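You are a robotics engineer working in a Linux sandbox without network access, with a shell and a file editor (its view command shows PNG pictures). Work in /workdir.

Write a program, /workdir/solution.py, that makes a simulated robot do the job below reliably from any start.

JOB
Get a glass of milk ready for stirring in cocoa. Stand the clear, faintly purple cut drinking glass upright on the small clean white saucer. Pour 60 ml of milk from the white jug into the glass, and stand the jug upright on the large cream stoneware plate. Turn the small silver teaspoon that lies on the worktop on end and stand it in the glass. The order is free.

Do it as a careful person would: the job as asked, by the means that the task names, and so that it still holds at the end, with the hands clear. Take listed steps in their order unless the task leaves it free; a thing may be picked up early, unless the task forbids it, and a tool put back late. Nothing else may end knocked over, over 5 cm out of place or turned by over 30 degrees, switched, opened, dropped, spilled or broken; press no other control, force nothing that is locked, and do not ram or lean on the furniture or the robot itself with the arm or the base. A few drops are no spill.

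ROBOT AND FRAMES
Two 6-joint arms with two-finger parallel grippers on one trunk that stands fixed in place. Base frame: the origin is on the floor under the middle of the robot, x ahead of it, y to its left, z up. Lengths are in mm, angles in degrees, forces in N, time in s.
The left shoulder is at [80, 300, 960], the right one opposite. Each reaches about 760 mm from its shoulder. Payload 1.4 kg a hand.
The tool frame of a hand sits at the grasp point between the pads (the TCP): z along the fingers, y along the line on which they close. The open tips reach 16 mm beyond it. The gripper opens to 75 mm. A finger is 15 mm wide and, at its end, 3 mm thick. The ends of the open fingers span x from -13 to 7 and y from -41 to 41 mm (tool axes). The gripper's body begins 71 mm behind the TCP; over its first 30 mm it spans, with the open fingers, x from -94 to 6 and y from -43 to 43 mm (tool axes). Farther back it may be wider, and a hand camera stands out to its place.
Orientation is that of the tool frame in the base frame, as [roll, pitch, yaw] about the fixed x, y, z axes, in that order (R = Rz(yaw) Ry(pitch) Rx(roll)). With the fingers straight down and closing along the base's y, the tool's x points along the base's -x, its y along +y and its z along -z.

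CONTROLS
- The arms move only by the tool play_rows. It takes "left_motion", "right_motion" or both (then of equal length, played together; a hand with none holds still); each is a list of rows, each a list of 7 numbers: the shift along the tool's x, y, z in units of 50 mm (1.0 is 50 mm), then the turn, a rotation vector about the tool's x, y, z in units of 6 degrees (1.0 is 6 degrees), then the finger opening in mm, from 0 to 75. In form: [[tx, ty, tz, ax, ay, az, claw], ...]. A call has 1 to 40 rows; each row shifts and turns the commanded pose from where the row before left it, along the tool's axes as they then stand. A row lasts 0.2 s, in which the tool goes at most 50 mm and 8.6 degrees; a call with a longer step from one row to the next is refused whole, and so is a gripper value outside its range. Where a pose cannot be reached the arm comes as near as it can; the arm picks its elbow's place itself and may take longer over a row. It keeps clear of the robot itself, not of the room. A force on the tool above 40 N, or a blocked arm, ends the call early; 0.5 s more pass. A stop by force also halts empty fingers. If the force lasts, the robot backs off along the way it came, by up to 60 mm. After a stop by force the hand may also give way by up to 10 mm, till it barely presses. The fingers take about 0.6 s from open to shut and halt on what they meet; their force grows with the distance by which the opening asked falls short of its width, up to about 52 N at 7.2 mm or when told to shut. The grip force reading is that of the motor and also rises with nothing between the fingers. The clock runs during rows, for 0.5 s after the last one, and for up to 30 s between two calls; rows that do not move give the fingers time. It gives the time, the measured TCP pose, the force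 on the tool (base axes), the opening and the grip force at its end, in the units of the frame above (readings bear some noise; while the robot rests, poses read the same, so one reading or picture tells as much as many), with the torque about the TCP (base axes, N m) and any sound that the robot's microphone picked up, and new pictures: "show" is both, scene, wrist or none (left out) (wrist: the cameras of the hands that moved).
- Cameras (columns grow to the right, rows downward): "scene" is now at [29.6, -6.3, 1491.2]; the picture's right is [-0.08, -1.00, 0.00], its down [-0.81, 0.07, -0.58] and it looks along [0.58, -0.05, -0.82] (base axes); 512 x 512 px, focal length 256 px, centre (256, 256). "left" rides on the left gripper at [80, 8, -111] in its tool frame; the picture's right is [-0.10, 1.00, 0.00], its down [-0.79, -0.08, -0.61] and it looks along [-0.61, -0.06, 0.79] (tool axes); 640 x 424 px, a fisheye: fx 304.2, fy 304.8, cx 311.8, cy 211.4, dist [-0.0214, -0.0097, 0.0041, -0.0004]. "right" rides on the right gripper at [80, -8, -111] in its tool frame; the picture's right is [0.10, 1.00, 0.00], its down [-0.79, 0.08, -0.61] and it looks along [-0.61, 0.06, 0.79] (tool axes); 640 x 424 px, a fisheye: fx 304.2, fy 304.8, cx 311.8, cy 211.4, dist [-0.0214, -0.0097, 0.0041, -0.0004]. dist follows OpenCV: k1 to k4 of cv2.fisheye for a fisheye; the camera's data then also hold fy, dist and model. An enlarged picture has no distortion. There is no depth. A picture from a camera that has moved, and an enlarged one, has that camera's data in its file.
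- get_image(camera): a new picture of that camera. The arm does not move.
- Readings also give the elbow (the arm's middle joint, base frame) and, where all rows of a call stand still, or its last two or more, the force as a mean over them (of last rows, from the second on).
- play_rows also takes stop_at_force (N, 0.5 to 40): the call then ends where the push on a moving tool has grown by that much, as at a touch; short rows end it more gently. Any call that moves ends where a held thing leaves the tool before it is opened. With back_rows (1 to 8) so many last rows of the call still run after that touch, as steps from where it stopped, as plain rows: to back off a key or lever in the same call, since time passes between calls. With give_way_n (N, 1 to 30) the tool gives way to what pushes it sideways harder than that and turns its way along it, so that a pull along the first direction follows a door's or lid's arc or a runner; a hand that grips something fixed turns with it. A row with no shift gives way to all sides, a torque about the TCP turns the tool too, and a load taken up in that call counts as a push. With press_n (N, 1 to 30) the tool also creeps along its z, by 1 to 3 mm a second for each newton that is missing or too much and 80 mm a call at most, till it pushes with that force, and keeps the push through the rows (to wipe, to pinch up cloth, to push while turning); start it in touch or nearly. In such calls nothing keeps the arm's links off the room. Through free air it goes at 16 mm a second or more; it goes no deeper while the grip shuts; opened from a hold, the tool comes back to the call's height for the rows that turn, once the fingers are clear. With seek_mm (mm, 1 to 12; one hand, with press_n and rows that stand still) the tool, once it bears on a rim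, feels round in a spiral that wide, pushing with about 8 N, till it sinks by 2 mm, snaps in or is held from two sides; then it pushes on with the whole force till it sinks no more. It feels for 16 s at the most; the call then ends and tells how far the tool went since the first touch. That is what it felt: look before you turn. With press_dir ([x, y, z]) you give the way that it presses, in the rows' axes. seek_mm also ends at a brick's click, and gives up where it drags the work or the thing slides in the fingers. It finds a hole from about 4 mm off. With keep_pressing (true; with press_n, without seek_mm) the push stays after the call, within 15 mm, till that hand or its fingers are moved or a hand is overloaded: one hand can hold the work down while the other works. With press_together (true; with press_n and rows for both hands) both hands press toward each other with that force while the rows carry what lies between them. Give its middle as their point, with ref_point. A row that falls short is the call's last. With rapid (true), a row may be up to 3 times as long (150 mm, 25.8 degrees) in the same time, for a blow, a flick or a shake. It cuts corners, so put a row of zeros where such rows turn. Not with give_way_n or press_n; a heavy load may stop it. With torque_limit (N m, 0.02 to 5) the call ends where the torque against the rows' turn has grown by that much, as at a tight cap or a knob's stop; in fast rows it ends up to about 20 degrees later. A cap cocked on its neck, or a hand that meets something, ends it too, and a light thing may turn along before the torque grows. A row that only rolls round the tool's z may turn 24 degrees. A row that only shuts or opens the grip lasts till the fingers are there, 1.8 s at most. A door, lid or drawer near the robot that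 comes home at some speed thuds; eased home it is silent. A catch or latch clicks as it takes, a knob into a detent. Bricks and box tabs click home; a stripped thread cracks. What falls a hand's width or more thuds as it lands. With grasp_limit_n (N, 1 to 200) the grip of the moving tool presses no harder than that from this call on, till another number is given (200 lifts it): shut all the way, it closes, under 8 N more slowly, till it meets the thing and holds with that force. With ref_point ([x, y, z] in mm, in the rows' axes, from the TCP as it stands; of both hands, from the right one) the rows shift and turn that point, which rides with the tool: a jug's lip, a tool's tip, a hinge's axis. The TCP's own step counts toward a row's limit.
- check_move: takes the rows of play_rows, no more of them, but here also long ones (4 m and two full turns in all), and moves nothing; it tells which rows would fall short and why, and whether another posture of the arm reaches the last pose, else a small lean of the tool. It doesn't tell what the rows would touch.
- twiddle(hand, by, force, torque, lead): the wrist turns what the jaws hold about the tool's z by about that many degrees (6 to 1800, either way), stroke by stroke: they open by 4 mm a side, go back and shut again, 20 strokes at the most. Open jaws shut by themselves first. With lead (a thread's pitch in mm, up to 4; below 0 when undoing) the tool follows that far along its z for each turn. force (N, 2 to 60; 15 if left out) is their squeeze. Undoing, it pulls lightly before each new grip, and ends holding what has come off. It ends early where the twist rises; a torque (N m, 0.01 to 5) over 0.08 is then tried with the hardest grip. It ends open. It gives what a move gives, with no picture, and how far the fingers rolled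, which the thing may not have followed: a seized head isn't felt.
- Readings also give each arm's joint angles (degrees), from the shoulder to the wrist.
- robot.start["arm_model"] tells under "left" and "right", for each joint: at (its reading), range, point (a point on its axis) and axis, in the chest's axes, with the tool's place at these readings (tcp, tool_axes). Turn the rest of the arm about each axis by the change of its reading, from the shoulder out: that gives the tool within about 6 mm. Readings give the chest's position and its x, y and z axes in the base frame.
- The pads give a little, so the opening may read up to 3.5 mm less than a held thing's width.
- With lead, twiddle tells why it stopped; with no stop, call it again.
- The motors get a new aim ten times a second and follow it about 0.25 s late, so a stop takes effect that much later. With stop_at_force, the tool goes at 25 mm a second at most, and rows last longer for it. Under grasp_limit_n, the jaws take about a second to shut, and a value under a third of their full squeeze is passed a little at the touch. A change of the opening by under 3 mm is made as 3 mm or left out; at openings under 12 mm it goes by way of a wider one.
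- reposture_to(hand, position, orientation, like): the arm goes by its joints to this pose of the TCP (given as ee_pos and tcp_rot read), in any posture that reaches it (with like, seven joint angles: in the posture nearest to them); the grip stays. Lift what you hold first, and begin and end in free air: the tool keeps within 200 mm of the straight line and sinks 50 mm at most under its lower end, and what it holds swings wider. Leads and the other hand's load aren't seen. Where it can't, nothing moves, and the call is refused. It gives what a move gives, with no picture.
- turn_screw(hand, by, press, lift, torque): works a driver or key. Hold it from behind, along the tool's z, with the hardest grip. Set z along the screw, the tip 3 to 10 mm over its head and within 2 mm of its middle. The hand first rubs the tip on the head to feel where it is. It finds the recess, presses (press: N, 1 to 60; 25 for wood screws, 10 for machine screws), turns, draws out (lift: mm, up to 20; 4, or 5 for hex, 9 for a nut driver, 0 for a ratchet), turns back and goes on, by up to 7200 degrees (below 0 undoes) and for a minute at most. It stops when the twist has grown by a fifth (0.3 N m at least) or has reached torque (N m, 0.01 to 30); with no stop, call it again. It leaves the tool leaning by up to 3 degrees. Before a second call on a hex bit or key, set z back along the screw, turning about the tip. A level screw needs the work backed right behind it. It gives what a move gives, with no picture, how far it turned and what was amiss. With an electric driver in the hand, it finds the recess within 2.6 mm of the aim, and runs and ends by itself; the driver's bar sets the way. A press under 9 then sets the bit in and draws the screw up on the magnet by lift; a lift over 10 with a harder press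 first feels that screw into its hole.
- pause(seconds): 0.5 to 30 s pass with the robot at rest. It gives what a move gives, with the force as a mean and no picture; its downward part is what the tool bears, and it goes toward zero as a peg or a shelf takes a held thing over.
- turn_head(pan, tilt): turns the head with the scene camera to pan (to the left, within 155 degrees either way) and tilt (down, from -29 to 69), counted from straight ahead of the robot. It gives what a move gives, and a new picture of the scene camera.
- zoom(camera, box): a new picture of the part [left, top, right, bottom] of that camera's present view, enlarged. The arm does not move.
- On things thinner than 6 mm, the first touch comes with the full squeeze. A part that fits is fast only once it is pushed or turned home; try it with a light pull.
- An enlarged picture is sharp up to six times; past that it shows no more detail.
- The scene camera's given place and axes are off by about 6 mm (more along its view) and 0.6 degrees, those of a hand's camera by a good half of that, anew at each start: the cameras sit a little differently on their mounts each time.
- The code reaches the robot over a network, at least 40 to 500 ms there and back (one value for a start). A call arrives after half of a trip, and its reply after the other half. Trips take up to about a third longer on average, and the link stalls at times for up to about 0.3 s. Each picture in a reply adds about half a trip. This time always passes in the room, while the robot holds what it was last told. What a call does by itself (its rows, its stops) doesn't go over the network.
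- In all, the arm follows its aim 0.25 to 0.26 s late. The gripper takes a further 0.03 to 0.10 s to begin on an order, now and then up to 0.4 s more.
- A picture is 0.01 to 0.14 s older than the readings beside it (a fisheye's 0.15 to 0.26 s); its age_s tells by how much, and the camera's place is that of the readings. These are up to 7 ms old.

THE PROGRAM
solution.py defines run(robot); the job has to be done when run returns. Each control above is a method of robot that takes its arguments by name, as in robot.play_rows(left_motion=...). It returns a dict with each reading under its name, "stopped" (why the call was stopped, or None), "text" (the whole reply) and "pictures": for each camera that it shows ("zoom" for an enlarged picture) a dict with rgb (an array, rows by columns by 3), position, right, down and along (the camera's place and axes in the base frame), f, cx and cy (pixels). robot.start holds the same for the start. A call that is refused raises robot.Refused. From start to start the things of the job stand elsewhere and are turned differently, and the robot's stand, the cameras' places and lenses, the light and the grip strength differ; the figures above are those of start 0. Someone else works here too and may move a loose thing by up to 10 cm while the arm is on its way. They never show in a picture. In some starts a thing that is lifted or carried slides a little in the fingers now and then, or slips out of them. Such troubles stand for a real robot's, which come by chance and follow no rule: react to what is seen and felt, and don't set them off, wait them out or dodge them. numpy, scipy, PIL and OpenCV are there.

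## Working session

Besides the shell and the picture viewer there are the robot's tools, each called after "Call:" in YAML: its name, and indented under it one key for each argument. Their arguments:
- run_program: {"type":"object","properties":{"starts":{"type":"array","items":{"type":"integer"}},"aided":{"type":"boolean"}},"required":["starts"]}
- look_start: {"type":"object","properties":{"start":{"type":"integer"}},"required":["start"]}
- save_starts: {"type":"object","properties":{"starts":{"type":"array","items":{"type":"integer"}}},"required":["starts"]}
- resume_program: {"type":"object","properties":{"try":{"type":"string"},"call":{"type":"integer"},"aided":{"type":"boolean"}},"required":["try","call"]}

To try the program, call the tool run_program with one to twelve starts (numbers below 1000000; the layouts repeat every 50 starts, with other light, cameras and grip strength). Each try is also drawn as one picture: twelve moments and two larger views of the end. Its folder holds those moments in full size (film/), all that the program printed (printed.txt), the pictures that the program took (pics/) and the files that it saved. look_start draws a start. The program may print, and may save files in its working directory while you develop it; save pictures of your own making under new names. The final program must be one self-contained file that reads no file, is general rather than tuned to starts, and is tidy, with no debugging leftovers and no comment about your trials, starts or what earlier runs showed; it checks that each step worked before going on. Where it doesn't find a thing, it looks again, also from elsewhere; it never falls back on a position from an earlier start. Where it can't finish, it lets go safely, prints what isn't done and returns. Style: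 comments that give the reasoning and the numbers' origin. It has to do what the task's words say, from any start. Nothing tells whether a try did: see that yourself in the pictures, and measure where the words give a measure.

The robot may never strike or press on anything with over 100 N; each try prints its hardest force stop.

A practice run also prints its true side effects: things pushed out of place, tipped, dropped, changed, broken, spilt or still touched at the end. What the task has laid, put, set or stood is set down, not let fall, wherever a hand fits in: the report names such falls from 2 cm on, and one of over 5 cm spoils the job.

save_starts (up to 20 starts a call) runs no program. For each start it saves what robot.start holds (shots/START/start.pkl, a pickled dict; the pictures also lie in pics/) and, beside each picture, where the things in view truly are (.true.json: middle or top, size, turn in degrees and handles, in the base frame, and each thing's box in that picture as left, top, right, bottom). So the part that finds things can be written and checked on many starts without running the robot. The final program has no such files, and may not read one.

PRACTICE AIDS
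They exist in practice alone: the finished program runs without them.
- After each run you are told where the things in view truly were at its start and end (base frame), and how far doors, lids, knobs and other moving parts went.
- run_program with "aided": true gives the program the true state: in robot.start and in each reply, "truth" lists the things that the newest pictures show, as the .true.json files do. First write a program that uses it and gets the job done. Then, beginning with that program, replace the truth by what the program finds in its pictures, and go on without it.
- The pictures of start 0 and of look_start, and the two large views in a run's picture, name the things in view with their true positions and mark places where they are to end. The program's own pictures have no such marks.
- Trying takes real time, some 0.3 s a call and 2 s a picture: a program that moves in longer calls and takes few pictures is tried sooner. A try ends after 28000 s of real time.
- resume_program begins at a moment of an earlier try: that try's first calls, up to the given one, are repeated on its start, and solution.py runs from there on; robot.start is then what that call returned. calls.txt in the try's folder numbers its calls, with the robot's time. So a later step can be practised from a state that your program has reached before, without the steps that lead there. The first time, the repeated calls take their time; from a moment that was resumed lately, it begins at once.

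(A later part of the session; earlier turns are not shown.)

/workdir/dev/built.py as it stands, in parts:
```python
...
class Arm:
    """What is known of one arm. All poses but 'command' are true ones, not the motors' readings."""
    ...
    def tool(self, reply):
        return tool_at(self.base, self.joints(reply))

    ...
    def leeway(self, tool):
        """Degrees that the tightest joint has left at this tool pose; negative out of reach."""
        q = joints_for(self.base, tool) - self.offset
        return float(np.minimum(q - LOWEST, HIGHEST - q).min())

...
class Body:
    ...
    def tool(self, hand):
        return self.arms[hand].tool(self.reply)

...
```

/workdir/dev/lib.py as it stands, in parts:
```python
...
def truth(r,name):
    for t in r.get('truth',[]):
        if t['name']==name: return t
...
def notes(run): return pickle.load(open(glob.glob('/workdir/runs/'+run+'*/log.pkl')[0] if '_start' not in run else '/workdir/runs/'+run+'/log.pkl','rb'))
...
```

```bash
cd /workdir/dev; cat > mv.py <<'E'
# things that moved, by call
from lib import *
for run in sys.argv[1:]:
    L,N=notes(run); last={}; print(run)
    for i,(n,k,r) in enumerate(L):
        for t in r.get('truth') or []:
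            if 'centre' not in t: continue
            c=np.array(t['centre']); o=last.get(t['name'])
            if o is not None and (np.linalg.norm(c[:2]-o[1][:2])>4) and t['name'] not in ('milk jug','drinking glass','teaspoon'): print('  ',o[0],'->',i,t['name'],o[1],c,t['yaw'],t['tilt'])
            last[t['name']]=(i,c)
E
python mv.py 019_start2 019_start5 019_start3 019_start8 019_start13 019_start17 019_start20 019_start24; grep -v "wall\|milk\|find" ../runs/019_start2/notes.txt | cut -c1-130 | head -30;  grep -v "wall\|milk\|find" ../runs/019_start5/notes.txt | cut -c1-130 | head -30
```

```text
019_start2
   0 -> 0 mug [805. 232. 947.] [ 825. -390.  947.] -120.0 0
   0 -> 1 mug [ 825. -390.  947.] [805. 232. 947.] -115.0 0
   1 -> 14 mug [805. 232. 947.] [ 825. -390.  947.] -120.0 0
   14 -> 14 mug [ 825. -390.  947.] [805. 232. 947.] -115.0 0
   15 -> 15 mug [805. 232. 947.] [ 825. -390.  947.] -120.0 0
   15 -> 16 mug [ 825. -390.  947.] [805. 232. 947.] -115.0 0
   16 -> 16 mug [805. 232. 947.] [ 825. -390.  947.] -120.0 0
   16 -> 17 mug [ 825. -390.  947.] [805. 232. 947.] -115.0 0
   21 -> 21 mug [805. 232. 947.] [ 825. -390.  947.] -120.0 0
   21 -> 22 mug [ 825. -390.  947.] [805. 232. 947.] -115.0 0
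   22 -> 22 mug [805. 232. 947.] [ 825. -390.  947.] -120.0 0
   22 -> 27 mug [ 825. -390.  947.] [805. 232. 947.] -115.0 0
   27 -> 27 mug [805. 232. 947.] [ 825. -390.  947.] -120.0 0
   27 -> 28 mug [ 825. -390.  947.] [805. 232. 947.] -115.0 0
   28 -> 28 mug [805. 232. 947.] [ 825. -390.  947.] -120.0 0
   28 -> 29 mug [ 825. -390.  947.] [805. 232. 947.] -115.0 0
   29 -> 29 mug [805. 232. 947.] [ 825. -390.  947.] -120.0 0
   29 -> 30 mug [ 825. -390.  947.] [805. 232. 947.] -115.0 0
   30 -> 30 mug [805. 232. 947.] [ 825. -390.  947.] -120.0 0
   30 -> 31 mug [ 825. -390.  947.] [805. 232. 947.] -115.0 0
   31 -> 31 mug [805. 232. 947.] [ 825. -390.  947.] -120.0 0
   31 -> 32 mug [ 825. -390.  947.] [805. 232. 947.] -115.0 0
   32 -> 32 mug [805. 232. 947.] [ 825. -390.  947.] -120.0 0
   32 -> 33 mug [ 825. -390.  947.] [805. 232. 947.] -115.0 0
   33 -> 33 mug [805. 232. 947.] [ 825. -390.  947.] -120.0 0
   33 -> 34 mug [ 825. -390.  947.] [805. 232. 947.] -115.0 0
   34 -> 34 mug [805. 232. 947.] [ 825. -390.  947.] -120.0 0
   34 -> 35 mug [ 825. -390.  947.] [805. 232. 947.] -115.0 0
   35 -> 35 mug [805. 232. 947.] [ 825. -390.  947.] -120.0 0
   35 -> 36 mug [ 825. -390.  947.] [805. 232. 947.] -115.0 0
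   36 -> 36 mug [805. 232. 947.] [ 825. -390.  947.] -120.0 0
   36 -> 37 large stoneware plate [ 630. -330.  912.] [ 659. -449.  913.] -70.0 1
   37 -> 38 large stoneware plate [ 659. -449.  913.] [ 661. -458.  913.] -69.0 1
   45 -> 46 mug [ 825. -390.  947.] [805. 232. 947.] -115.0 0
   46 -> 46 mug [805. 232. 947.] [ 825. -390.  947.] -120.0 0
   46 -> 47 mug [ 825. -390.  947.] [805. 232. 947.] -115.0 0
   47 -> 47 mug [805. 232. 947.] [ 825. -390.  947.] -120.0 0
   47 -> 48 mug [ 825. -390.  947.] [805. 232. 947.] -115.0 0
   48 -> 48 mug [805. 232. 947.] [ 825. -390.  947.] -120.0 0
   48 -> 49 mug [ 825. -390.  947.] [805. 232. 947.] -115.0 0
   49 -> 49 mug [805. 232. 947.] [ 825. -390.  947.] -120.0 0
   49 -> 50 mug [ 825. -390.  947.] [805. 232. 947.] -115.0 0
   50 -> 50 mug [805. 232. 947.] [ 825. -390.  947.] -120.0 0
   50 -> 51 mug [ 825. -390.  947.] [805. 232. 947.] -115.0 0
   51 -> 51 mug [805. 232. 947.] [ 825. -390.  947.] -120.0 0
   51 -> 52 mug [ 825. -390.  947.] [805. 232. 947.] -115.0 0
   52 -> 52 mug [805. 232. 947.] [ 825. -390.  947.] -120.0 0
   53 -> 53 mug [ 825. -390.  947.] [805. 232. 947.] -115.0 0
   53 -> 54 mug [805. 232. 947.] [ 825. -390.  947.] -120.0 0
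   54 -> 54 mug [ 825. -390.  947.] [805. 232. 947.] -115.0 0
   54 -> 55 mug [805. 232. 947.] [ 825. -390.  947.] -120.0 0
   55 -> 55 mug [ 825. -390.  947.] [805. 232. 947.] -115.0 0
   55 -> 61 mug [805. 232. 947.] [ 825. -390.  947.] -120.0 0
   61 -> 61 mug [ 825. -390.  947.] [805. 232. 947.] -115.0 0
   61 -> 62 mug [805. 232. 947.] [ 825. -390.  947.] -120.0 0
   62 -> 62 mug [ 825. -390.  947.] [805. 232. 947.] -115.0 0
   63 -> 63 mug [805. 232. 947.] [ 825. -390.  947.] -120.0 0
   63 -> 64 mug [ 825. -390.  947.] [805. 232. 947.] -115.0 0
   64 -> 64 mug [805. 232. 947.] [ 825. -390.  947.] -120.0 0
   64 -> 65 mug [ 825. -390.  947.] [805. 232. 947.] -115.0 0
   65 -> 65 mug [805. 232. 947.] [ 825. -390.  947.] -120.0 0
   65 -> 66 mug [ 825. -390.  947.] [805. 232. 947.] -115.0 0
   66 -> 66 mug [805. 232. 947.] [ 825. -390.  947.] -120.0 0
   66 -> 67 mug [ 825. -390.  947.] [805. 232. 947.] -115.0 0
   67 -> 67 mug [805. 232. 947.] [ 825. -390.  947.] -120.0 0
   67 -> 68 mug [ 825. -390.  947.] [805. 232. 947.] -115.0 0
   68 -> 68 mug [805. 232. 947.] [ 825. -390.  947.] -120.0 0
   68 -> 69 mug [ 825. -390.  947.] [805. 232. 947.] -115.0 0
   69 -> 69 mug [805. 232. 947.] [ 825. -390.  947.] -120.0 0
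   78 -> 86 mug [ 825. -390.  947.] [805. 232. 947.] -115.0 0
   86 -> 86 mug [805. 232. 947.] [ 825. -390.  947.] -120.0 0
   86 -> 93 mug [ 825. -390.  947.] [805. 232. 947.] -115.0 0
   93 -> 93 mug [805. 232. 947.] [ 825. -390.  947.] -120.0 0
   93 -> 100 mug [ 825. -390.  947.] [805. 232. 947.] -115.0 0
   100 -> 100 mug [805. 232. 947.] [ 825. -390.  947.] -120.0 0
   100 -> 107 mug [ 825. -390.  947.] [805. 232. 947.] -115.0 0
   107 -> 107 mug [805. 232. 947.] [ 825. -390.  947.] -120.0 0
   107 -> 114 mug [ 825. -390.  947.] [805. 232. 947.] -115.0 0
   114 -> 114 mug [805. 232. 947.] [ 825. -390.  947.] -120.0 0
   114 -> 121 mug [ 825. -390.  947.] [805. 232. 947.] -115.0 0
   121 -> 121 mug [805. 232. 947.] [ 825. -390.  947.] -120.0 0
   121 -> 128 mug [ 825. -390.  947.] [805. 232. 947.] -115.0 0
   128 -> 128 mug [805. 232. 947.] [ 825. -390.  947.] -120.0 0
019_start5
   2 -> 2 mug [655. 182. 947.] [ 675. -440.  947.] -120.0 0
   2 -> 3 mug [ 675. -440.  947.] [655. 182. 947.] -115.0 0
   3 -> 3 mug [655. 182. 947.] [ 675. -440.  947.] -120.0 0
   3 -> 4 mug [ 675. -440.  947.] [655. 182. 947.] -115.0 0
   4 -> 4 mug [655. 182. 947.] [ 675. -440.  947.] -120.0 0
   4 -> 5 mug [ 675. -440.  947.] [655. 182. 947.] -115.0 0
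   5 -> 5 mug [655. 182. 947.] [ 675. -440.  947.] -120.0 0
   13 -> 13 mug [ 675. -440.  947.] [655. 182. 947.] -115.0 0
   13 -> 14 mug [655. 182. 947.] [ 675. -440.  947.] -120.0 0
   14 -> 14 mug [ 675. -440.  947.] [655. 182. 947.] -115.0 0
   15 -> 15 mug [655. 182. 947.] [ 675. -440.  947.] -120.0 0
   15 -> 16 mug [ 675. -440.  947.] [655. 182. 947.] -115.0 0
   16 -> 16 mug [655. 182. 947.] [ 675. -440.  947.] -120.0 0
   16 -> 17 mug [ 675. -440.  947.] [655. 182. 947.] -115.0 0
   17 -> 17 mug [655. 182. 947.] [ 675. -440.  947.] -120.0 0
   17 -> 18 mug [ 675. -440.  947.] [655. 182. 947.] -115.0 0
   18 -> 18 mug [655. 182. 947.] [ 675. -440.  947.] -120.0 0
   18 -> 19 mug [ 675. -440.  947.] [655. 182. 947.] -115.0 0
   19 -> 19 mug [655. 182. 947.] [ 675. -440.  947.] -120.0 0
   19 -> 20 mug [ 675. -440.  947.] [655. 182. 947.] -115.0 0
   20 -> 20 mug [655. 182. 947.] [ 675. -440.  947.] -120.0 0
   20 -> 21 mug [ 675. -440.  947.] [655. 182. 947.] -115.0 0
   21 -> 21 mug [655. 182. 947.] [ 675. -440.  947.] -120.0 0
   21 -> 22 mug [ 675. -440.  947.] [655. 182. 947.] -115.0 0
   22 -> 22 mug [655. 182. 947.] [ 675. -440.  947.] -120.0 0
   26 -> 27 mug [ 675. -440.  947.] [655. 182. 947.] -115.0 0
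   27 -> 27 mug [655. 182. 947.] [ 675. -440.  947.] -120.0 0
   27 -> 28 mug [ 675. -440.  947.] [655. 182. 947.] -115.0 0
   28 -> 28 mug [655. 182. 947.] [ 675. -440.  947.] -120.0 0
   28 -> 29 mug [ 675. -440.  947.] [655. 182. 947.] -115.0 0
   29 -> 29 mug [655. 182. 947.] [ 675. -440.  947.] -120.0 0
   29 -> 30 mug [ 675. -440.  947.] [655. 182. 947.] -115.0 0
   30 -> 30 mug [655. 182. 947.] [ 675. -440.  947.] -120.0 0
   30 -> 31 mug [ 675. -440.  947.] [655. 182. 947.] -115.0 0
   31 -> 31 mug [655. 182. 947.] [ 675. -440.  947.] -120.0 0
   31 -> 32 mug [ 675. -440.  947.] [655. 182. 947.] -115.0 0
   32 -> 32 mug [655. 182. 947.] [ 675. -440.  947.] -120.0 0
   32 -> 33 mug [ 675. -440.  947.] [655. 182. 947.] -115.0 0
   33 -> 33 mug [655. 182. 947.] [ 675. -440.  947.] -120.0 0
   33 -> 34 mug [ 675. -440.  947.] [655. 182. 947.] -115.0 0
   34 -> 34 mug [655. 182. 947.] [ 675. -440.  947.] -120.0 0
   34 -> 35 mug [ 675. -440.  947.] [655. 182. 947.] -115.0 0
   35 -> 35 mug [655. 182. 947.] [ 675. -440.  947.] -120.0 0
   35 -> 36 mug [ 675. -440.  947.] [655. 182. 947.] -115.0 0
   36 -> 36 mug [655. 182. 947.] [ 675. -440.  947.] -120.0 0
   49 -> 50 mug [ 675. -440.  947.] [655. 182. 947.] -115.0 0
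   50 -> 50 mug [655. 182. 947.] [ 675. -440.  947.] -120.0 0
   50 -> 51 mug [ 675. -440.  947.] [655. 182. 947.] -115.0 0
   51 -> 51 mug [655. 182. 947.] [ 675. -440.  947.] -120.0 0
   51 -> 52 mug [ 675. -440.  947.] [655. 182. 947.] -115.0 0
   52 -> 52 mug [655. 182. 947.] [ 675. -440.  947.] -120.0 0
   52 -> 53 mug [ 675. -440.  947.] [655. 182. 947.] -115.0 0
   53 -> 53 mug [655. 182. 947.] [ 675. -440.  947.] -120.0 0
   53 -> 54 mug [ 675. -440.  947.] [655. 182. 947.] -115.0 0
   54 -> 54 mug [655. 182. 947.] [ 675. -440.  947.] -120.0 0
   54 -> 55 mug [ 675. -440.  947.] [655. 182. 947.] -115.0 0
   55 -> 55 mug [655. 182. 947.] [ 675. -440.  947.] -120.0 0
   55 -> 56 mug [ 675. -440.  947.] [655. 182. 947.] -115.0 0
   56 -> 56 mug [655. 182. 947.] [ 675. -440.  947.] -120.0 0
   56 -> 57 mug [ 675. -440.  947.] [655. 182. 947.] -115.0 0
   57 -> 57 mug [655. 182. 947.] [ 675. -440.  947.] -120.0 0
   57 -> 58 mug [ 675. -440.  947.] [655. 182. 947.] -115.0 0
   58 -> 58 mug [655. 182. 947.] [ 675. -440.  947.] -120.0 0
   58 -> 59 mug [ 675. -440.  947.] [655. 182. 947.] -115.0 0
   59 -> 59 mug [655. 182. 947.] [ 675. -440.  947.] -120.0 0
   59 -> 60 saucer [506.  90. 910.] [551.   8. 910.] -106.0 0
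   59 -> 60 mug [ 675. -440.  947.] [655. 182. 947.] -115.0 0
   60 -> 60 mug [655. 182. 947.] [ 675. -440.  947.] -120.0 0
   60 -> 61 mug [ 675. -440.  947.] [655. 182. 947.] -115.0 0
   61 -> 61 mug [655. 182. 947.] [ 675. -440.  947.] -120.0 0
   61 -> 62 mug [ 675. -440.  947.] [655. 182. 947.] -115.0 0
   62 -> 62 mug [655. 182. 947.] [ 675. -440.  947.] -120.0 0
   62 -> 63 mug [ 675. -440.  947.] [655. 182. 947.] -115.0 0
   63 -> 63 mug [655. 182. 947.] [ 675. -440.  947.] -120.0 0
   63 -> 64 mug [ 675. -440.  947.] [655. 182. 947.] -115.0 0
   64 -> 64 mug [655. 182. 947.] [ 675. -440.  947.] -120.0 0
   64 -> 65 mug [ 675. -440.  947.] [655. 182. 947.] -115.0 0
   65 -> 65 mug [655. 182. 947.] [ 675. -440.  947.] -120.0 0
   65 -> 66 mug [ 675. -440.  947.] [655. 182. 947.] -115.0 0
   66 -> 66 mug [655. 182. 947.] [ 675. -440.  947.] -120.0 0
   67 -> 67 mug [ 675. -440.  947.] [655. 182. 947.] -115.0 0
   67 -> 68 mug [655. 182. 947.] [ 675. -440.  947.] -120.0 0
   72 -> 73 mug [ 675. -440.  947.] [655. 182. 947.] -115.0 0
   73 -> 73 mug [655. 182. 947.] [ 675. -440.  947.] -120.0 0
   73 -> 74 mug [ 675. -440.  947.] [655. 182. 947.] -115.0 0
   74 -> 74 mug [655. 182. 947.] [ 675. -440.  947.] -120.0 0
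   74 -> 75 mug [ 675. -440.  947.] [655. 182. 947.] -115.0 0
   75 -> 75 mug [655. 182. 947.] [ 675. -440.  947.] -120.0 0
   75 -> 76 mug [ 675. -440.  947.] [655. 182. 947.] -115.0 0
   76 -> 76 mug [655. 182. 947.] [ 675. -440.  947.] -120.0 0
   77 -> 77 mug [ 675. -440.  947.] [655. 182. 947.] -115.0 0
   77 -> 78 mug [655. 182. 947.] [ 675. -440.  947.] -120.0 0
   78 -> 78 mug [ 675. -440.  947.] [655. 182. 947.] -115.0 0
   78 -> 79 mug [655. 182. 947.] [ 675. -440.  947.] -120.0 0
   79 -> 79 mug [ 675. -440.  947.] [655. 182. 947.] -115.0 0
   79 -> 80 mug [655. 182. 947.] [ 675. -440.  947.] -120.0 0
   80 -> 80 mug [ 675. -440.  947.] [655. 182. 947.] -115.0 0
   80 -> 81 mug [655. 182. 947.] [ 675. -440.  947.] -120.0 0
   81 -> 81 mug [ 675. -440.  947.] [655. 182. 947.] -115.0 0
   81 -> 82 mug [655. 182. 947.] [ 675. -440.  947.] -120.0 0
   82 -> 82 mug [ 675. -440.  947.] [655. 182. 947.] -115.0 0
   82 -> 83 mug [655. 182. 947.] [ 675. -440.  947.] -120.0 0
   83 -> 83 mug [ 675. -440.  947.] [655. 182. 947.] -115.0 0
   83 -> 84 mug [655. 182. 947.] [ 675. -440.  947.] -120.0 0
   84 -> 84 mug [ 675. -440.  947.] [655. 182. 947.] -115.0 0
   84 -> 85 mug [655. 182. 947.] [ 675. -440.  947.] -120.0 0
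   85 -> 85 mug [ 675. -440.  947.] [655. 182. 947.] -115.0 0
   85 -> 86 mug [655. 182. 947.] [ 675. -440.  947.] -120.0 0
   86 -> 86 mug [ 675. -440.  947.] [655. 182. 947.] -115.0 0
   86 -> 87 mug [655. 182. 947.] [ 675. -440.  947.] -120.0 0
   87 -> 87 mug [ 675. -440.  947.] [655. 182. 947.] -115.0 0
   87 -> 88 mug [655. 182. 947.] [ 675. -440.  947.] -120.0 0
   88 -> 88 mug [ 675. -440.  947.] [655. 182. 947.] -115.0 0
   88 -> 89 mug [655. 182. 947.] [ 675. -440.  947.] -120.0 0
   89 -> 89 mug [ 675. -440.  947.] [655. 182. 947.] -115.0 0
   89 -> 90 mug [655. 182. 947.] [ 675. -440.  947.] -120.0 0
   90 -> 90 mug [ 675. -440.  947.] [655. 182. 947.] -115.0 0
   90 -> 91 mug [655. 182. 947.] [ 675. -440.  947.] -120.0 0
   91 -> 91 mug [ 675. -440.  947.] [655. 182. 947.] -115.0 0
   92 -> 92 mug [655. 182. 947.] [ 675. -440.  947.] -120.0 0
   92 -> 93 mug [ 675. -440.  947.] [655. 182. 947.] -115.0 0
   93 -> 93 mug [655. 182. 947.] [ 675. -440.  947.] -120.0 0
   93 -> 94 mug [ 675. -440.  947.] [655. 182. 947.] -115.0 0
   94 -> 94 mug [655. 182. 947.] [ 675. -440.  947.] -120.0 0
   94 -> 95 mug [ 675. -440.  947.] [655. 182. 947.] -115.0 0
   95 -> 95 mug [655. 182. 947.] [ 675. -440.  947.] -120.0 0
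   95 -> 96 mug [ 675. -440.  947.] [655. 182. 947.] -115.0 0
   96 -> 96 mug [655. 182. 947.] [ 675. -440.  947.] -120.0 0
   96 -> 97 mug [ 675. -440.  947.] [655. 182. 947.] -115.0 0
   97 -> 97 mug [655. 182. 947.] [ 675. -440.  947.] -120.0 0
   97 -> 98 mug [ 675. -440.  947.] [655. 182. 947.] -115.0 0
   98 -> 98 mug [655. 182. 947.] [ 675. -440.  947.] -120.0 0
   98 -> 99 mug [ 675. -440.  947.] [655. 182. 947.] -115.0 0
   99 -> 99 mug [655. 182. 947.] [ 675. -440.  947.] -120.0 0
   99 -> 100 mug [ 675. -440.  947.] [655. 182. 947.] -115.0 0
   100 -> 100 mug [655. 182. 947.] [ 675. -440.  947.] -120.0 0
   100 -> 101 mug [ 675. -440.  947.] [655. 182. 947.] -115.0 0
   101 -> 101 mug [655. 182. 947.] [ 675. -440.  947.] -120.0 0
   101 -> 102 mug [ 675. -440.  947.] [655. 182. 947.] -115.0 0
   102 -> 102 mug [655. 182. 947.] [ 675. -440.  947.] -120.0 0
   102 -> 103 mug [ 675. -440.  947.] [655. 182. 947.] -115.0 0
   103 -> 103 mug [655. 182. 947.] [ 675. -440.  947.] -120.0 0
   103 -> 104 mug [ 675. -440.  947.] [655. 182. 947.] -115.0 0
   104 -> 104 mug [655. 182. 947.] [ 675. -440.  947.] -120.0 0
   104 -> 105 mug [ 675. -440.  947.] [655. 182. 947.] -115.0 0
   105 -> 105 mug [655. 182. 947.] [ 675. -440.  947.] -120.0 0
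   105 -> 106 mug [ 675. -440.  947.] [655. 182. 947.] -115.0 0
   106 -> 106 mug [655. 182. 947.] [ 675. -440.  947.] -120.0 0
   106 -> 107 mug [ 675. -440.  947.] [655. 182. 947.] -115.0 0
   107 -> 107 mug [655. 182. 947.] [ 675. -440.  947.] -120.0 0
   107 -> 108 mug [ 675. -440.  947.] [655. 182. 947.] -115.0 0
   108 -> 108 mug [655. 182. 947.] [ 675. -440.  947.] -120.0 0
   108 -> 109 mug [ 675. -440.  947.] [655. 182. 947.] -115.0 0
   109 -> 109 mug [655. 182. 947.] [ 675. -440.  947.] -120.0 0
   109 -> 110 mug [ 675. -440.  947.] [655. 182. 947.] -115.0 0
   110 -> 110 mug [655. 182. 947.] [ 675. -440.  947.] -120.0 0
   110 -> 111 mug [ 675. -440.  947.] [655. 182. 947.] -115.0 0
   111 -> 111 mug [655. 182. 947.] [ 675. -440.  947.] -120.0 0
< truncated lines 244-919 >
...8 mug [ 775. -540.  947.] [755.  82. 947.] -115.0 0
   28 -> 28 mug [755.  82. 947.] [ 775. -540.  947.] -120.0 0
   28 -> 29 mug [ 775. -540.  947.] [755.  82. 947.] -115.0 0
   29 -> 29 mug [755.  82. 947.] [ 775. -540.  947.] -120.0 0
   29 -> 30 mug [ 775. -540.  947.] [755.  82. 947.] -115.0 0
   30 -> 30 mug [755.  82. 947.] [ 775. -540.  947.] -120.0 0
   30 -> 31 mug [ 775. -540.  947.] [755.  82. 947.] -115.0 0
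   31 -> 31 mug [755.  82. 947.] [ 775. -540.  947.] -120.0 0
   31 -> 32 mug [ 775. -540.  947.] [755.  82. 947.] -115.0 0
   32 -> 32 mug [755.  82. 947.] [ 775. -540.  947.] -120.0 0
   32 -> 33 mug [ 775. -540.  947.] [755.  82. 947.] -115.0 0
   33 -> 33 mug [755.  82. 947.] [ 775. -540.  947.] -120.0 0
   33 -> 34 mug [ 775. -540.  947.] [755.  82. 947.] -115.0 0
   34 -> 34 mug [755.  82. 947.] [ 775. -540.  947.] -120.0 0
   34 -> 35 mug [ 775. -540.  947.] [755.  82. 947.] -115.0 0
   35 -> 35 mug [755.  82. 947.] [ 775. -540.  947.] -120.0 0
   35 -> 36 mug [ 775. -540.  947.] [755.  82. 947.] -115.0 0
   36 -> 36 mug [755.  82. 947.] [ 775. -540.  947.] -120.0 0
   44 -> 50 mug [ 775. -540.  947.] [755.  82. 947.] -115.0 0
   60 -> 60 mug [755.  82. 947.] [ 775. -540.  947.] -120.0 0
   60 -> 61 mug [ 775. -540.  947.] [755.  82. 947.] -115.0 0
   61 -> 61 mug [755.  82. 947.] [ 775. -540.  947.] -120.0 0
   61 -> 62 mug [ 775. -540.  947.] [755.  82. 947.] -115.0 0
   62 -> 62 mug [755.  82. 947.] [ 775. -540.  947.] -120.0 0
   62 -> 63 mug [ 775. -540.  947.] [755.  82. 947.] -115.0 0
   63 -> 63 mug [755.  82. 947.] [ 775. -540.  947.] -120.0 0
   63 -> 64 mug [ 775. -540.  947.] [755.  82. 947.] -115.0 0
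   64 -> 64 mug [755.  82. 947.] [ 775. -540.  947.] -120.0 0
   65 -> 71 mug [ 775. -540.  947.] [755.  82. 947.] -115.0 0
   73 -> 74 mug [755.  82. 947.] [ 775. -540.  947.] -120.0 0
   74 -> 74 mug [ 775. -540.  947.] [755.  82. 947.] -115.0 0
   74 -> 75 mug [755.  82. 947.] [ 775. -540.  947.] -120.0 0
   75 -> 75 mug [ 775. -540.  947.] [755.  82. 947.] -115.0 0
   75 -> 76 mug [755.  82. 947.] [ 775. -540.  947.] -120.0 0
   76 -> 76 mug [ 775. -540.  947.] [755.  82. 947.] -115.0 0
   76 -> 77 mug [755.  82. 947.] [ 775. -540.  947.] -120.0 0
   77 -> 77 mug [ 775. -540.  947.] [755.  82. 947.] -115.0 0
   77 -> 78 mug [755.  82. 947.] [ 775. -540.  947.] -120.0 0
   78 -> 78 mug [ 775. -540.  947.] [755.  82. 947.] -115.0 0
   78 -> 79 mug [755.  82. 947.] [ 775. -540.  947.] -120.0 0
   79 -> 79 mug [ 775. -540.  947.] [755.  82. 947.] -115.0 0
   79 -> 80 mug [755.  82. 947.] [ 775. -540.  947.] -120.0 0
   80 -> 80 mug [ 775. -540.  947.] [755.  82. 947.] -115.0 0
   80 -> 81 mug [755.  82. 947.] [ 775. -540.  947.] -120.0 0
   81 -> 81 mug [ 775. -540.  947.] [755.  82. 947.] -115.0 0
   81 -> 82 mug [755.  82. 947.] [ 775. -540.  947.] -120.0 0
   82 -> 82 mug [ 775. -540.  947.] [755.  82. 947.] -115.0 0
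   82 -> 83 mug [755.  82. 947.] [ 775. -540.  947.] -120.0 0
   83 -> 83 mug [ 775. -540.  947.] [755.  82. 947.] -115.0 0
   83 -> 84 mug [755.  82. 947.] [ 775. -540.  947.] -120.0 0
   84 -> 84 mug [ 775. -540.  947.] [755.  82. 947.] -115.0 0
   84 -> 85 mug [755.  82. 947.] [ 775. -540.  947.] -120.0 0
   85 -> 85 mug [ 775. -540.  947.] [755.  82. 947.] -115.0 0
   85 -> 86 mug [755.  82. 947.] [ 775. -540.  947.] -120.0 0
   86 -> 86 mug [ 775. -540.  947.] [755.  82. 947.] -115.0 0
   86 -> 87 mug [755.  82. 947.] [ 775. -540.  947.] -120.0 0
   87 -> 87 mug [ 775. -540.  947.] [755.  82. 947.] -115.0 0
   87 -> 88 mug [755.  82. 947.] [ 775. -540.  947.] -120.0 0
   88 -> 88 mug [ 775. -540.  947.] [755.  82. 947.] -115.0 0
   88 -> 89 mug [755.  82. 947.] [ 775. -540.  947.] -120.0 0
   89 -> 89 mug [ 775. -540.  947.] [755.  82. 947.] -115.0 0
   89 -> 90 mug [755.  82. 947.] [ 775. -540.  947.] -120.0 0
   90 -> 90 mug [ 775. -540.  947.] [755.  82. 947.] -115.0 0
   90 -> 91 mug [755.  82. 947.] [ 775. -540.  947.] -120.0 0
   91 -> 91 mug [ 775. -540.  947.] [755.  82. 947.] -115.0 0
   91 -> 92 mug [755.  82. 947.] [ 775. -540.  947.] -120.0 0
   92 -> 92 mug [ 775. -540.  947.] [755.  82. 947.] -115.0 0
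   92 -> 93 mug [755.  82. 947.] [ 775. -540.  947.] -120.0 0
   93 -> 93 mug [ 775. -540.  947.] [755.  82. 947.] -115.0 0
   93 -> 94 mug [755.  82. 947.] [ 775. -540.  947.] -120.0 0
   94 -> 94 mug [ 775. -540.  947.] [755.  82. 947.] -115.0 0
   94 -> 95 mug [755.  82. 947.] [ 775. -540.  947.] -120.0 0
   95 -> 95 mug [ 775. -540.  947.] [755.  82. 947.] -115.0 0
   95 -> 96 mug [755.  82. 947.] [ 775. -540.  947.] -120.0 0
   96 -> 96 mug [ 775. -540.  947.] [755.  82. 947.] -115.0 0
   96 -> 97 mug [755.  82. 947.] [ 775. -540.  947.] -120.0 0
   97 -> 97 mug [ 775. -540.  947.] [755.  82. 947.] -115.0 0
   97 -> 98 mug [755.  82. 947.] [ 775. -540.  947.] -120.0 0
   98 -> 98 mug [ 775. -540.  947.] [755.  82. 947.] -115.0 0
   98 -> 99 mug [755.  82. 947.] [ 775. -540.  947.] -120.0 0
   99 -> 99 mug [ 775. -540.  947.] [755.  82. 947.] -115.0 0
   99 -> 100 mug [755.  82. 947.] [ 775. -540.  947.] -120.0 0
   100 -> 100 mug [ 775. -540.  947.] [755.  82. 947.] -115.0 0
   100 -> 101 mug [755.  82. 947.] [ 775. -540.  947.] -120.0 0
   101 -> 101 mug [ 775. -540.  947.] [755.  82. 947.] -115.0 0
   101 -> 102 mug [755.  82. 947.] [ 775. -540.  947.] -120.0 0
   102 -> 102 mug [ 775. -540.  947.] [755.  82. 947.] -115.0 0
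   102 -> 103 mug [755.  82. 947.] [ 775. -540.  947.] -120.0 0
   103 -> 103 mug [ 775. -540.  947.] [755.  82. 947.] -115.0 0
   103 -> 104 mug [755.  82. 947.] [ 775. -540.  947.] -120.0 0
   104 -> 104 mug [ 775. -540.  947.] [755.  82. 947.] -115.0 0
   104 -> 105 mug [755.  82. 947.] [ 775. -540.  947.] -120.0 0
   105 -> 105 mug [ 775. -540.  947.] [755.  82. 947.] -115.0 0
   105 -> 106 mug [755.  82. 947.] [ 775. -540.  947.] -120.0 0
   106 -> 106 mug [ 775. -540.  947.] [755.  82. 947.] -115.0 0
   106 -> 107 mug [755.  82. 947.] [ 775. -540.  947.] -120.0 0
   107 -> 107 mug [ 775. -540.  947.] [755.  82. 947.] -115.0 0
   107 -> 108 mug [755.  82. 947.] [ 775. -540.  947.] -120.0 0
   108 -> 108 mug [ 775. -540.  947.] [755.  82. 947.] -115.0 0
   108 -> 109 mug [755.  82. 947.] [ 775. -540.  947.] -120.0 0
   109 -> 109 mug [ 775. -540.  947.] [755.  82. 947.] -115.0 0
   109 -> 110 mug [755.  82. 947.] [ 775. -540.  947.] -120.0 0
   110 -> 110 mug [ 775. -540.  947.] [755.  82. 947.] -115.0 0
   110 -> 111 mug [755.  82. 947.] [ 775. -540.  947.] -120.0 0
   111 -> 111 mug [ 775. -540.  947.] [755.  82. 947.] -115.0 0
   111 -> 112 mug [755.  82. 947.] [ 775. -540.  947.] -120.0 0
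   112 -> 112 mug [ 775. -540.  947.] [755.  82. 947.] -115.0 0
   112 -> 113 mug [755.  82. 947.] [ 775. -540.  947.] -120.0 0
   113 -> 113 mug [ 775. -540.  947.] [755.  82. 947.] -115.0 0
   113 -> 114 mug [755.  82. 947.] [ 775. -540.  947.] -120.0 0
   114 -> 114 mug [ 775. -540.  947.] [755.  82. 947.] -115.0 0
   114 -> 115 mug [755.  82. 947.] [ 775. -540.  947.] -120.0 0
   115 -> 115 mug [ 775. -540.  947.] [755.  82. 947.] -115.0 0
   115 -> 116 mug [755.  82. 947.] [ 775. -540.  947.] -120.0 0
   116 -> 116 mug [ 775. -540.  947.] [755.  82. 947.] -115.0 0
   116 -> 117 mug [755.  82. 947.] [ 775. -540.  947.] -120.0 0
   117 -> 117 mug [ 775. -540.  947.] [755.  82. 947.] -115.0 0
   117 -> 118 mug [755.  82. 947.] [ 775. -540.  947.] -120.0 0
   118 -> 118 mug [ 775. -540.  947.] [755.  82. 947.] -115.0 0
   118 -> 119 mug [755.  82. 947.] [ 775. -540.  947.] -120.0 0
   119 -> 119 mug [ 775. -540.  947.] [755.  82. 947.] -115.0 0
   119 -> 120 mug [755.  82. 947.] [ 775. -540.  947.] -120.0 0
   120 -> 120 mug [ 775. -540.  947.] [755.  82. 947.] -115.0 0
   120 -> 121 mug [755.  82. 947.] [ 775. -540.  947.] -120.0 0
   121 -> 121 mug [ 775. -540.  947.] [755.  82. 947.] -115.0 0
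   121 -> 122 mug [755.  82. 947.] [ 775. -540.  947.] -120.0 0
   122 -> 122 mug [ 775. -540.  947.] [755.  82. 947.] -115.0 0
   122 -> 123 mug [755.  82. 947.] [ 775. -540.  947.] -120.0 0
   123 -> 123 mug [ 775. -540.  947.] [755.  82. 947.] -115.0 0
   123 -> 124 mug [755.  82. 947.] [ 775. -540.  947.] -120.0 0
   124 -> 124 mug [ 775. -540.  947.] [755.  82. 947.] -115.0 0
   124 -> 125 mug [755.  82. 947.] [ 775. -540.  947.] -120.0 0
   125 -> 125 mug [ 775. -540.  947.] [755.  82. 947.] -115.0 0
   125 -> 126 mug [755.  82. 947.] [ 775. -540.  947.] -120.0 0
   126 -> 126 mug [ 775. -540.  947.] [755.  82. 947.] -115.0 0
   126 -> 127 mug [755.  82. 947.] [ 775. -540.  947.] -120.0 0
   127 -> 127 mug [ 775. -540.  947.] [755.  82. 947.] -115.0 0
   127 -> 128 mug [755.  82. 947.] [ 775. -540.  947.] -120.0 0
   128 -> 128 mug [ 775. -540.  947.] [755.  82. 947.] -115.0 0
   128 -> 129 mug [755.  82. 947.] [ 775. -540.  947.] -120.0 0
   129 -> 129 mug [ 775. -540.  947.] [755.  82. 947.] -115.0 0
   129 -> 130 mug [755.  82. 947.] [ 775. -540.  947.] -120.0 0
   130 -> 130 mug [ 775. -540.  947.] [755.  82. 947.] -115.0 0
   130 -> 131 mug [755.  82. 947.] [ 775. -540.  947.] -120.0 0
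   131 -> 131 mug [ 775. -540.  947.] [755.  82. 947.] -115.0 0
   131 -> 132 mug [755.  82. 947.] [ 775. -540.  947.] -120.0 0
   132 -> 132 mug [ 775. -540.  947.] [755.  82. 947.] -115.0 0
   132 -> 133 mug [755.  82. 947.] [ 775. -540.  947.] -120.0 0
   133 -> 133 mug [ 775. -540.  947.] [755.  82. 947.] -115.0 0
   133 -> 134 mug [755.  82. 947.] [ 775. -540.  947.] -120.0 0
   134 -> 134 mug [ 775. -540.  947.] [755.  82. 947.] -115.0 0
   134 -> 135 mug [755.  82. 947.] [ 775. -540.  947.] -120.0 0
   135 -> 135 mug [ 775. -540.  947.] [755.  82. 947.] -115.0 0
   135 -> 136 mug [755.  82. 947.] [ 775. -540.  947.] -120.0 0
   136 -> 136 mug [ 775. -540.  947.] [755.  82. 947.] -115.0 0
   136 -> 137 mug [755.  82. 947.] [ 775. -540.  947.] -120.0 0
   137 -> 137 mug [ 775. -540.  947.] [755.  82. 947.] -115.0 0
   137 -> 138 mug [755.  82. 947.] [ 775. -540.  947.] -120.0 0
   138 -> 138 mug [ 775. -540.  947.] [755.  82. 947.] -115.0 0
   138 -> 139 mug [755.  82. 947.] [ 775. -540.  947.] -120.0 0
   139 -> 139 mug [ 775. -540.  947.] [755.  82. 947.] -115.0 0
   139 -> 140 mug [755.  82. 947.] [ 775. -540.  947.] -120.0 0
   140 -> 140 mug [ 775. -540.  947.] [755.  82. 947.] -115.0 0
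   140 -> 141 mug [755.  82. 947.] [ 775. -540.  947.] -120.0 0
   141 -> 141 mug [ 775. -540.  947.] [755.  82. 947.] -115.0 0
   141 -> 142 mug [755.  82. 947.] [ 775. -540.  947.] -120.0 0
   142 -> 142 mug [ 775. -540.  947.] [755.  82. 947.] -115.0 0
   142 -> 143 mug [755.  82. 947.] [ 775. -540.  947.] -120.0 0
   143 -> 143 mug [ 775. -540.  947.] [755.  82. 947.] -115.0 0
   143 -> 144 mug [755.  82. 947.] [ 775. -540.  947.] -120.0 0
   144 -> 144 mug [ 775. -540.  947.] [755.  82. 947.] -115.0 0
   144 -> 145 mug [755.  82. 947.] [ 775. -540.  947.] -120.0 0
   145 -> 145 mug [ 775. -540.  947.] [755.  82. 947.] -115.0 0
   145 -> 146 mug [755.  82. 947.] [ 775. -540.  947.] -120.0 0
   146 -> 146 mug [ 775. -540.  947.] [755.  82. 947.] -115.0 0
   146 -> 147 mug [755.  82. 947.] [ 775. -540.  947.] -120.0 0
   148 -> 154 mug [ 775. -540.  947.] [755.  82. 947.] -115.0 0
   203 -> 203 mug [755.  82. 947.] [ 775. -540.  947.] -120.0 0
   203 -> 204 mug [ 775. -540.  947.] [755.  82. 947.] -115.0 0
   204 -> 204 mug [755.  82. 947.] [ 775. -540.  947.] -120.0 0
   204 -> 205 mug [ 775. -540.  947.] [755.  82. 947.] -115.0 0
   205 -> 205 mug [755.  82. 947.] [ 775. -540.  947.] -120.0 0
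   205 -> 206 mug [ 775. -540.  947.] [755.  82. 947.] -115.0 0
   206 -> 206 mug [755.  82. 947.] [ 775. -540.  947.] -120.0 0
   206 -> 207 mug [ 775. -540.  947.] [755.  82. 947.] -115.0 0
23 t60 cal (array([-0.1, -0.2, -0.2, -5.8,  0.8, -3.2]), array([ 36.1, 301.4, 965.5])) (array([ 0.2, -0.3, -0.1, -4. , -1.4,  1.8]
26 t60 == put_on jug right 13.9 [ 577. -326.  908.]
28 t92 confirm jug 0.41 [750. -58. 897.] err [-2.3 -0.9 -3. ] 1 moved [ 0.1 -1.3] rival 0.40
30 t94 confirm jug 0.37 [750. -59. 901.] err [-2.1 -1.9  0.6] 2 moved [ 0.2 -1. ] rival 0.35
34 t99 at grip jug right [-0.6  0.5 -8.5] 1.2 w 74.9
41 t110 confirm plate 0.10 [ 615. -331.  890.] err [-47.5 130.1  -8.2]  moved [-11.5  -2.6] rival 0.17
44 t110 == recover
51 t123 at set jug right [-3.6 -2.  17.3] 1.1 w 60.5
60 t134 == put_on jug right 13.1 [ 613. -448.  908.]
62 t151 confirm jug 0.38 [748. -60. 897.] err [-1.7 -0.6 -2.7] 0 moved [-0.  -0.3] rival 0.31
64 t153 confirm jug 0.28 [749. -61. 900.] err [-1.4 -2.   0.3] 1 moved [ 0.3 -1.4] rival 0.33
67 t157 at grip jug right [-1.4  0.5 -4.2] 1.0 w 74.9
74 t169 confirm plate 0.81 [ 661. -460.  899.] err [-1.7  1.1  1.4]  moved [0.2 1.1] rival 0.85
76 t172 at set jug right [ 0.  -0.5  3. ] 0.8 w 60.5
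83 t180 == look_around
87 t210 == recover
90 t210 == look_around
94 t241 == recover
97 t241 == look_around
101 t269 == recover
104 t269 == look_around
108 t298 == recover
111 t298 == look_around
115 t330 == recover
118 t330 == look_around
122 t356 == recover
125 t356 == look_around
129 t388 == recover
129 t388 end real 1101 cpu 190
23 t76 cal (array([-0.4, -0.1, -0.2, -0.3,  2.4,  0.2]), array([ 59.2, 295.7, 962.6])) (array([ 0.2, -0. ,  0. , -0.4, -0.4,  0.5]
26 t76 == put_on jug right 5.8 [ 480. -377.  908.]
28 t109 confirm jug 0.62 [ 503. -116.  899.] err [ 2.7  0.  -0.5] -1 moved [-0.3 -0. ] rival 0.61
30 t112 confirm jug 0.58 [ 503. -119.  899.] err [ 2.7 -2.6 -0.6] -2 moved [ 0.  -2.6] rival 0.57
34 t119 at grip jug right [-0.5 -1.2 -1.2] 0.2 w 75.0
40 t129 confirm plate 0.93 [ 480. -378.  900.] err [-0.   2.4  0.2]  moved [-0.  -0.4] rival 0.94
42 t134 at set jug right [-0.3 -1.  -0.4] 0.2 w 61.0
49 t143 == shift glass left 3.9 [ 441. -110.  900.]
51 t159 confirm glass 0.62 [486. 295. 899.] err [-0.6 -0.3 -1.2]  moved [-0.6 -2. ] rival 0.62
53 t162 confirm glass 0.63 [486. 296. 898.] err [-1.2  0.8 -1.9]  moved [-0.6  1. ] rival 0.62
57 t169 at grip glass left [2.1 0.2 2.3] 0.3 w 75.0
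65 t186 at set glass left [ 5.   1.8 25.3] 4.1 w 64.0
72 t198 == pour jug right 3.2 [ 476. -205.  938.]
78 t224 confirm jug 0.54 [ 482. -377.  907.] err [ 2.5 -1.5 -0.6] -1 moved [ 0.4 -1.3] rival 0.53
80 t227 confirm jug 0.51 [ 481. -377.  908.] err [ 2.2 -1.3 -0.4] -2 moved [-0.3  0.2] rival 0.49
82 t231 at grip jug right [-1.3  0.7 -0.2] 0.2 w 75.0
84 t233 confirm glass 0.67 [ 446. -106.  900.] err [2.3 2.7 0. ]  moved [0. 0.] rival 0.67
89 t242 confirm glass 0.66 [ 446. -107.  900.] err [2.2 2.4 0. ]  moved [-0.1 -0.3] rival 0.66
138 t336 confirm plate 0.92 [ 480. -377.  900.] err [-0.   2.7  0. ]  moved [0. 0.] rival 0.93
140 t341 at set jug right [-1.1  0.2  0.1] 0.4 w 61.1
149 t358 == stand_spoon spoon left 0.7 [ 450. -112.  932.]
151 t376 confirm spoon 0.49 [380. 272. 900.] err [-0.1 -0.3 -0.2] 0 moved [-0.3  0.9] rival 0.49
155 t384 at grip spoon left [-2.6 -1.  -3.1] 0.2 w 33.0
162 t397 confirm glass 0.40 [ 443. -105.  898.] err [-0.7  3.5 -1.6]  moved [-1.9  0.8] rival 0.40
172 t414 end real 1546 cpu 91
```

```bash
cd /workdir/dev; cat > tr.py <<'E'
# tr.py run hand thing from to
from lib import *
run,h,name=sys.argv[1:4]; L,N=notes(run); nm=dict(glass='drinking glass',jug='milk jug',spoon='teaspoon')[name]
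arm=Arm(h,L[0][2]); arm.offset,arm.bend,arm.mount,arm.base=[k for i,kind,a,k in N if kind=='cal'][-1][h]
for i in range(int(sys.argv[4]),int(sys.argv[5])+1):
    n,k,r=L[i]
    if h+'_ee_pos' not in r: continue
    t=truth(r,nm); T=arm.tool(r)
    print(i,n[:5],len(k.get(h+'_motion',[])),'t%.1f'%r['t'],'tcp',T[:3,3].round(),'lee %.0f'%arm.leeway(T),'F',np.round(r[h+'_contact_force']),'w',r[h+'_grip_width'],r[h+'_gripper_force'],t and (t['centre'][:2],t['foot_top_z'],t['yaw'],t['tilt']),(r['stopped'] or '')[:60],'SHORT' if 'short' in r['text'] or 'reach' in r['text'] else '')
E
python tr.py 019_start2 right jug 31 40; python tr.py 019_start2 right jug 67 76;echo; python tr.py 019_start5 left glass 57 66; echo; python tr.py 019_start8 right jug 27 40; grep -v "find" ../runs/019_start8/notes.txt | cut -c1-200
```

```text
31 play_ 2 t95.7 tcp [ 700.  -68. 1000.] lee 45 F [-8. -3. -1.] w 74.9 0.0 ([732.0, -56.0], [900.0, 1000.0], 178.0, 0)  
32 play_ 1 t96.4 tcp [702. -67. 999.] lee 44 F [-8. -2.  0.] w 74.9 0.1 ([732.0, -56.0], [900.0, 1000.0], 178.0, 0)  
33 play_ 1 t97.4 tcp [702. -68. 998.] lee 44 F [ 3.  2. -0.] w 74.9 0.1 ([732.0, -56.0], [900.0, 1000.0], 178.0, 0)  
34 play_ 5 t99.0 tcp [743. -59. 980.] lee 15 F [13.  6.  1.] w 74.9 0.0 ([732.0, -56.0], [900.0, 1000.0], 178.0, 0)  
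35 play_ 2 t100.7 tcp [ 747.  -58. 1004.] lee 15 F [2. 0. 1.] w 60.5 52.0 ([731.0, -56.0], [899.0, 1001.0], 179.0, 1)  
36 play_ 4 t102.1 tcp [ 747.  -59. 1005.] lee 8 F [12.  5.  0.] w 60.5 51.3 ([726.0, -58.0], [899.0, 1002.0], 179.0, 1)  
37 play_ 23 t107.3 tcp [ 569. -310. 1022.] lee 60 F [ 3.  3. -2.] w 60.5 52.1 ([556.0, -304.0], [913.0, 1016.0], -177.0, 2)  
38 play_ 1 t108.1 tcp [ 568. -319. 1022.] lee 60 F [ 2.  2. -4.] w 60.5 51.6 ([555.0, -314.0], [913.0, 1015.0], -178.0, 1)  
39 play_ 1 t108.8 tcp [ 568. -323. 1022.] lee 60 F [ 2.  3. -3.] w 60.5 51.5 ([556.0, -317.0], [913.0, 1015.0], -179.0, 1)  
40 play_ 1 t109.6 tcp [ 568. -323. 1022.] lee 59 F [ 3.  2. -4.] w 60.5 52.2 ([555.0, -317.0], [914.0, 1016.0], -180.0, 1)  
67 play_ 5 t157.0 tcp [740. -62. 984.] lee 19 F [-8. -3.  0.] w 74.9 0.1 ([730.0, -59.0], [900.0, 1000.0], 180.0, 0)  
68 play_ 2 t158.4 tcp [742. -62. 986.] lee 19 F [-2.  0.  0.] w 60.5 51.6 ([730.0, -59.0], [900.0, 1001.0], -180.0, 1)  
69 play_ 4 t159.8 tcp [743. -62. 989.] lee 14 F [ 8.  4. -3.] w 60.5 52.1 ([728.0, -60.0], [899.0, 1003.0], -180.0, 1)  
70 play_ 31 t166.6 tcp [ 603. -449. 1018.] lee 68 F [-4.  2. -4.] w 60.5 51.6 ([600.0, -445.0], [924.0, 1031.0], 169.0, 3)  
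71 play_ 1 t167.3 tcp [ 605. -447. 1022.] lee 68 F [-4.  1. -4.] w 60.5 51.1 ([602.0, -444.0], [928.0, 1034.0], 169.0, 3)  
72 play_ 1 t168.1 tcp [ 605. -448. 1024.] lee 68 F [-6.  3. -5.] w 60.5 51.3 ([603.0, -444.0], [930.0, 1036.0], 169.0, 3)  
73 play_ 1 t169.0 tcp [ 606. -449. 1026.] lee 68 F [-2.  1. -1.] w 60.5 51.1 ([605.0, -445.0], [934.0, 1038.0], 169.0, 3)  
75 play_ 6 t171.1 tcp [ 606. -447. 1001.] lee 65 F [ 1.  0. -1.] w 60.5 51.2 ([604.0, -446.0], [908.0, 1012.0], 169.0, 3)  
76 play_ 2 t172.0 tcp [ 606. -448.  999.] lee 64 F [0. 0. 2.] w 60.5 51.1 ([605.0, -447.0], [908.0, 1012.0], 169.0, 3)  

57 play_ 4 t168.6 tcp [488. 296. 992.] lee 55 F [-6.  0. -2.] w 75.0 0.0 ([487.0, 295.0], [900.0, 1010.0], 26.0, 0)  
58 play_ 2 t170.3 tcp [489. 296. 994.] lee 55 F [-3.  0.  1.] w 65.8 29.7 ([487.0, 295.0], [900.0, 1010.0], 26.0, 0)  
59 play_ 4 t172.7 tcp [ 493.  296. 1020.] lee 58 F [ 1.  0. -1.] w 64.0 31.6 ([494.0, 295.0], [901.0, 1011.0], 26.0, 0)  
60 play_ 27 t179.1 tcp [ 446. -107. 1018.] lee 39 F [-3.  6. -4.] w 64.0 31.6 ([444.0, -107.0], [900.0, 1011.0], 26.0, 1)  
61 play_ 1 t180.3 tcp [ 446. -108. 1018.] lee 38 F [1. 0. 3.] w 64.0 31.7 ([444.0, -108.0], [900.0, 1012.0], 27.0, 1)  
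62 play_ 1 t181.5 tcp [ 445. -108. 1018.] lee 38 F [2. 0. 4.] w 64.0 31.5 ([444.0, -108.0], [900.0, 1011.0], 27.0, 1)  
63 play_ 1 t182.8 tcp [ 444. -109. 1017.] lee 38 F [ 2. -5.  7.] w 64.0 31.5 ([444.0, -108.0], [900.0, 1011.0], 27.0, 1)  
64 play_ 3 t184.4 tcp [ 447. -108. 1016.] lee 42 F [ 2. -6.  9.] w 64.0 31.5 ([445.0, -108.0], [900.0, 1012.0], 27.0, 1)  
65 play_ 2 t185.8 tcp [ 446. -108. 1015.] lee 43 F [-0. -1. 10.] w 64.0 31.7 ([445.0, -108.0], [900.0, 1012.0], 27.0, 1)  
66 play_ 2 t187.4 tcp [ 435. -111.  974.] lee 45 F [-1.  2. -0.] w 75.0 0.0 ([444.0, -109.0], [900.0, 1010.0], 27.0, 0)  

27 play_ 17 t102.7 tcp [ 514. -196. 1057.] lee 22 F [ 1. -0.  2.] w 75.1 0.0 ([552.0, -100.0], [900.0, 1000.0], 55.0, 0)  
29 play_ 4 t105.4 tcp [ 536. -166. 1028.] lee 4 F [ 6. -1.  3.] w 75.1 0.0 ([552.0, -100.0], [900.0, 1000.0], 55.0, 0)  
31 play_ 2 t107.8 tcp [ 527. -154. 1005.] lee 1 F [-7. -0. -4.] w 75.1 0.0 ([552.0, -100.0], [900.0, 1000.0], 55.0, 0)  
32 play_ 1 t108.8 tcp [ 526. -154. 1004.] lee 3 F [8. 0. 4.] w 75.1 0.1 ([551.0, -100.0], [900.0, 1000.0], 55.0, 0)  
33 play_ 1 t109.9 tcp [ 513. -153. 1002.] lee 8 F [ 2. -1.  2.] w 75.1 0.0 ([546.0, -97.0], [900.0, 1000.0], 45.0, 0)  
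34 play_ 4 t111.5 tcp [ 534. -118.  991.] lee 6 F [-1.  0.  1.] w 75.1 0.0 ([544.0, -84.0], [900.0, 1000.0], 57.0, 0)  
35 play_ 2 t113.2 tcp [ 536. -117.  990.] lee 6 F [-1. -1.  0.] w 59.6 45.6 ([542.0, -83.0], [900.0, 1002.0], 58.0, 1)  
23 t70 cal (array([ 0.3, -0.1, -0.1,  3.8, -0.5, -1.9]), array([ 76.1, 300.8, 959.4])) (array([-0.7, -0.2, -0. , -3. ,  2.9,  4.4]), array([  49.8, -307. ,  964.4]))
26 t70 == put_on jug right 14.6 [ 602. -327.  908.]
28 t103 confirm jug 0.64 [ 543. -115.  899.] err [ 2.6  1.5 -0.9] 13 moved [ 2.1 -1.2] rival 0.64
30 t105 confirm jug 0.63 [ 542. -116.  898.] err [ 1.8  0.7 -2.1] 21 moved [-0.8 -0.8] rival 0.51
34 t112 at grip jug right [-8.  -1.9  3.5] 0.4 w 75.1
35 t113 == recover
35 t113 end real 367 cpu 45Traceback (most recent call last):
  File "/workdir/dev/tr.py", line 6, in <module>
    n,k,r=L[i]
          ~^^^
IndexError: list index out of range
```

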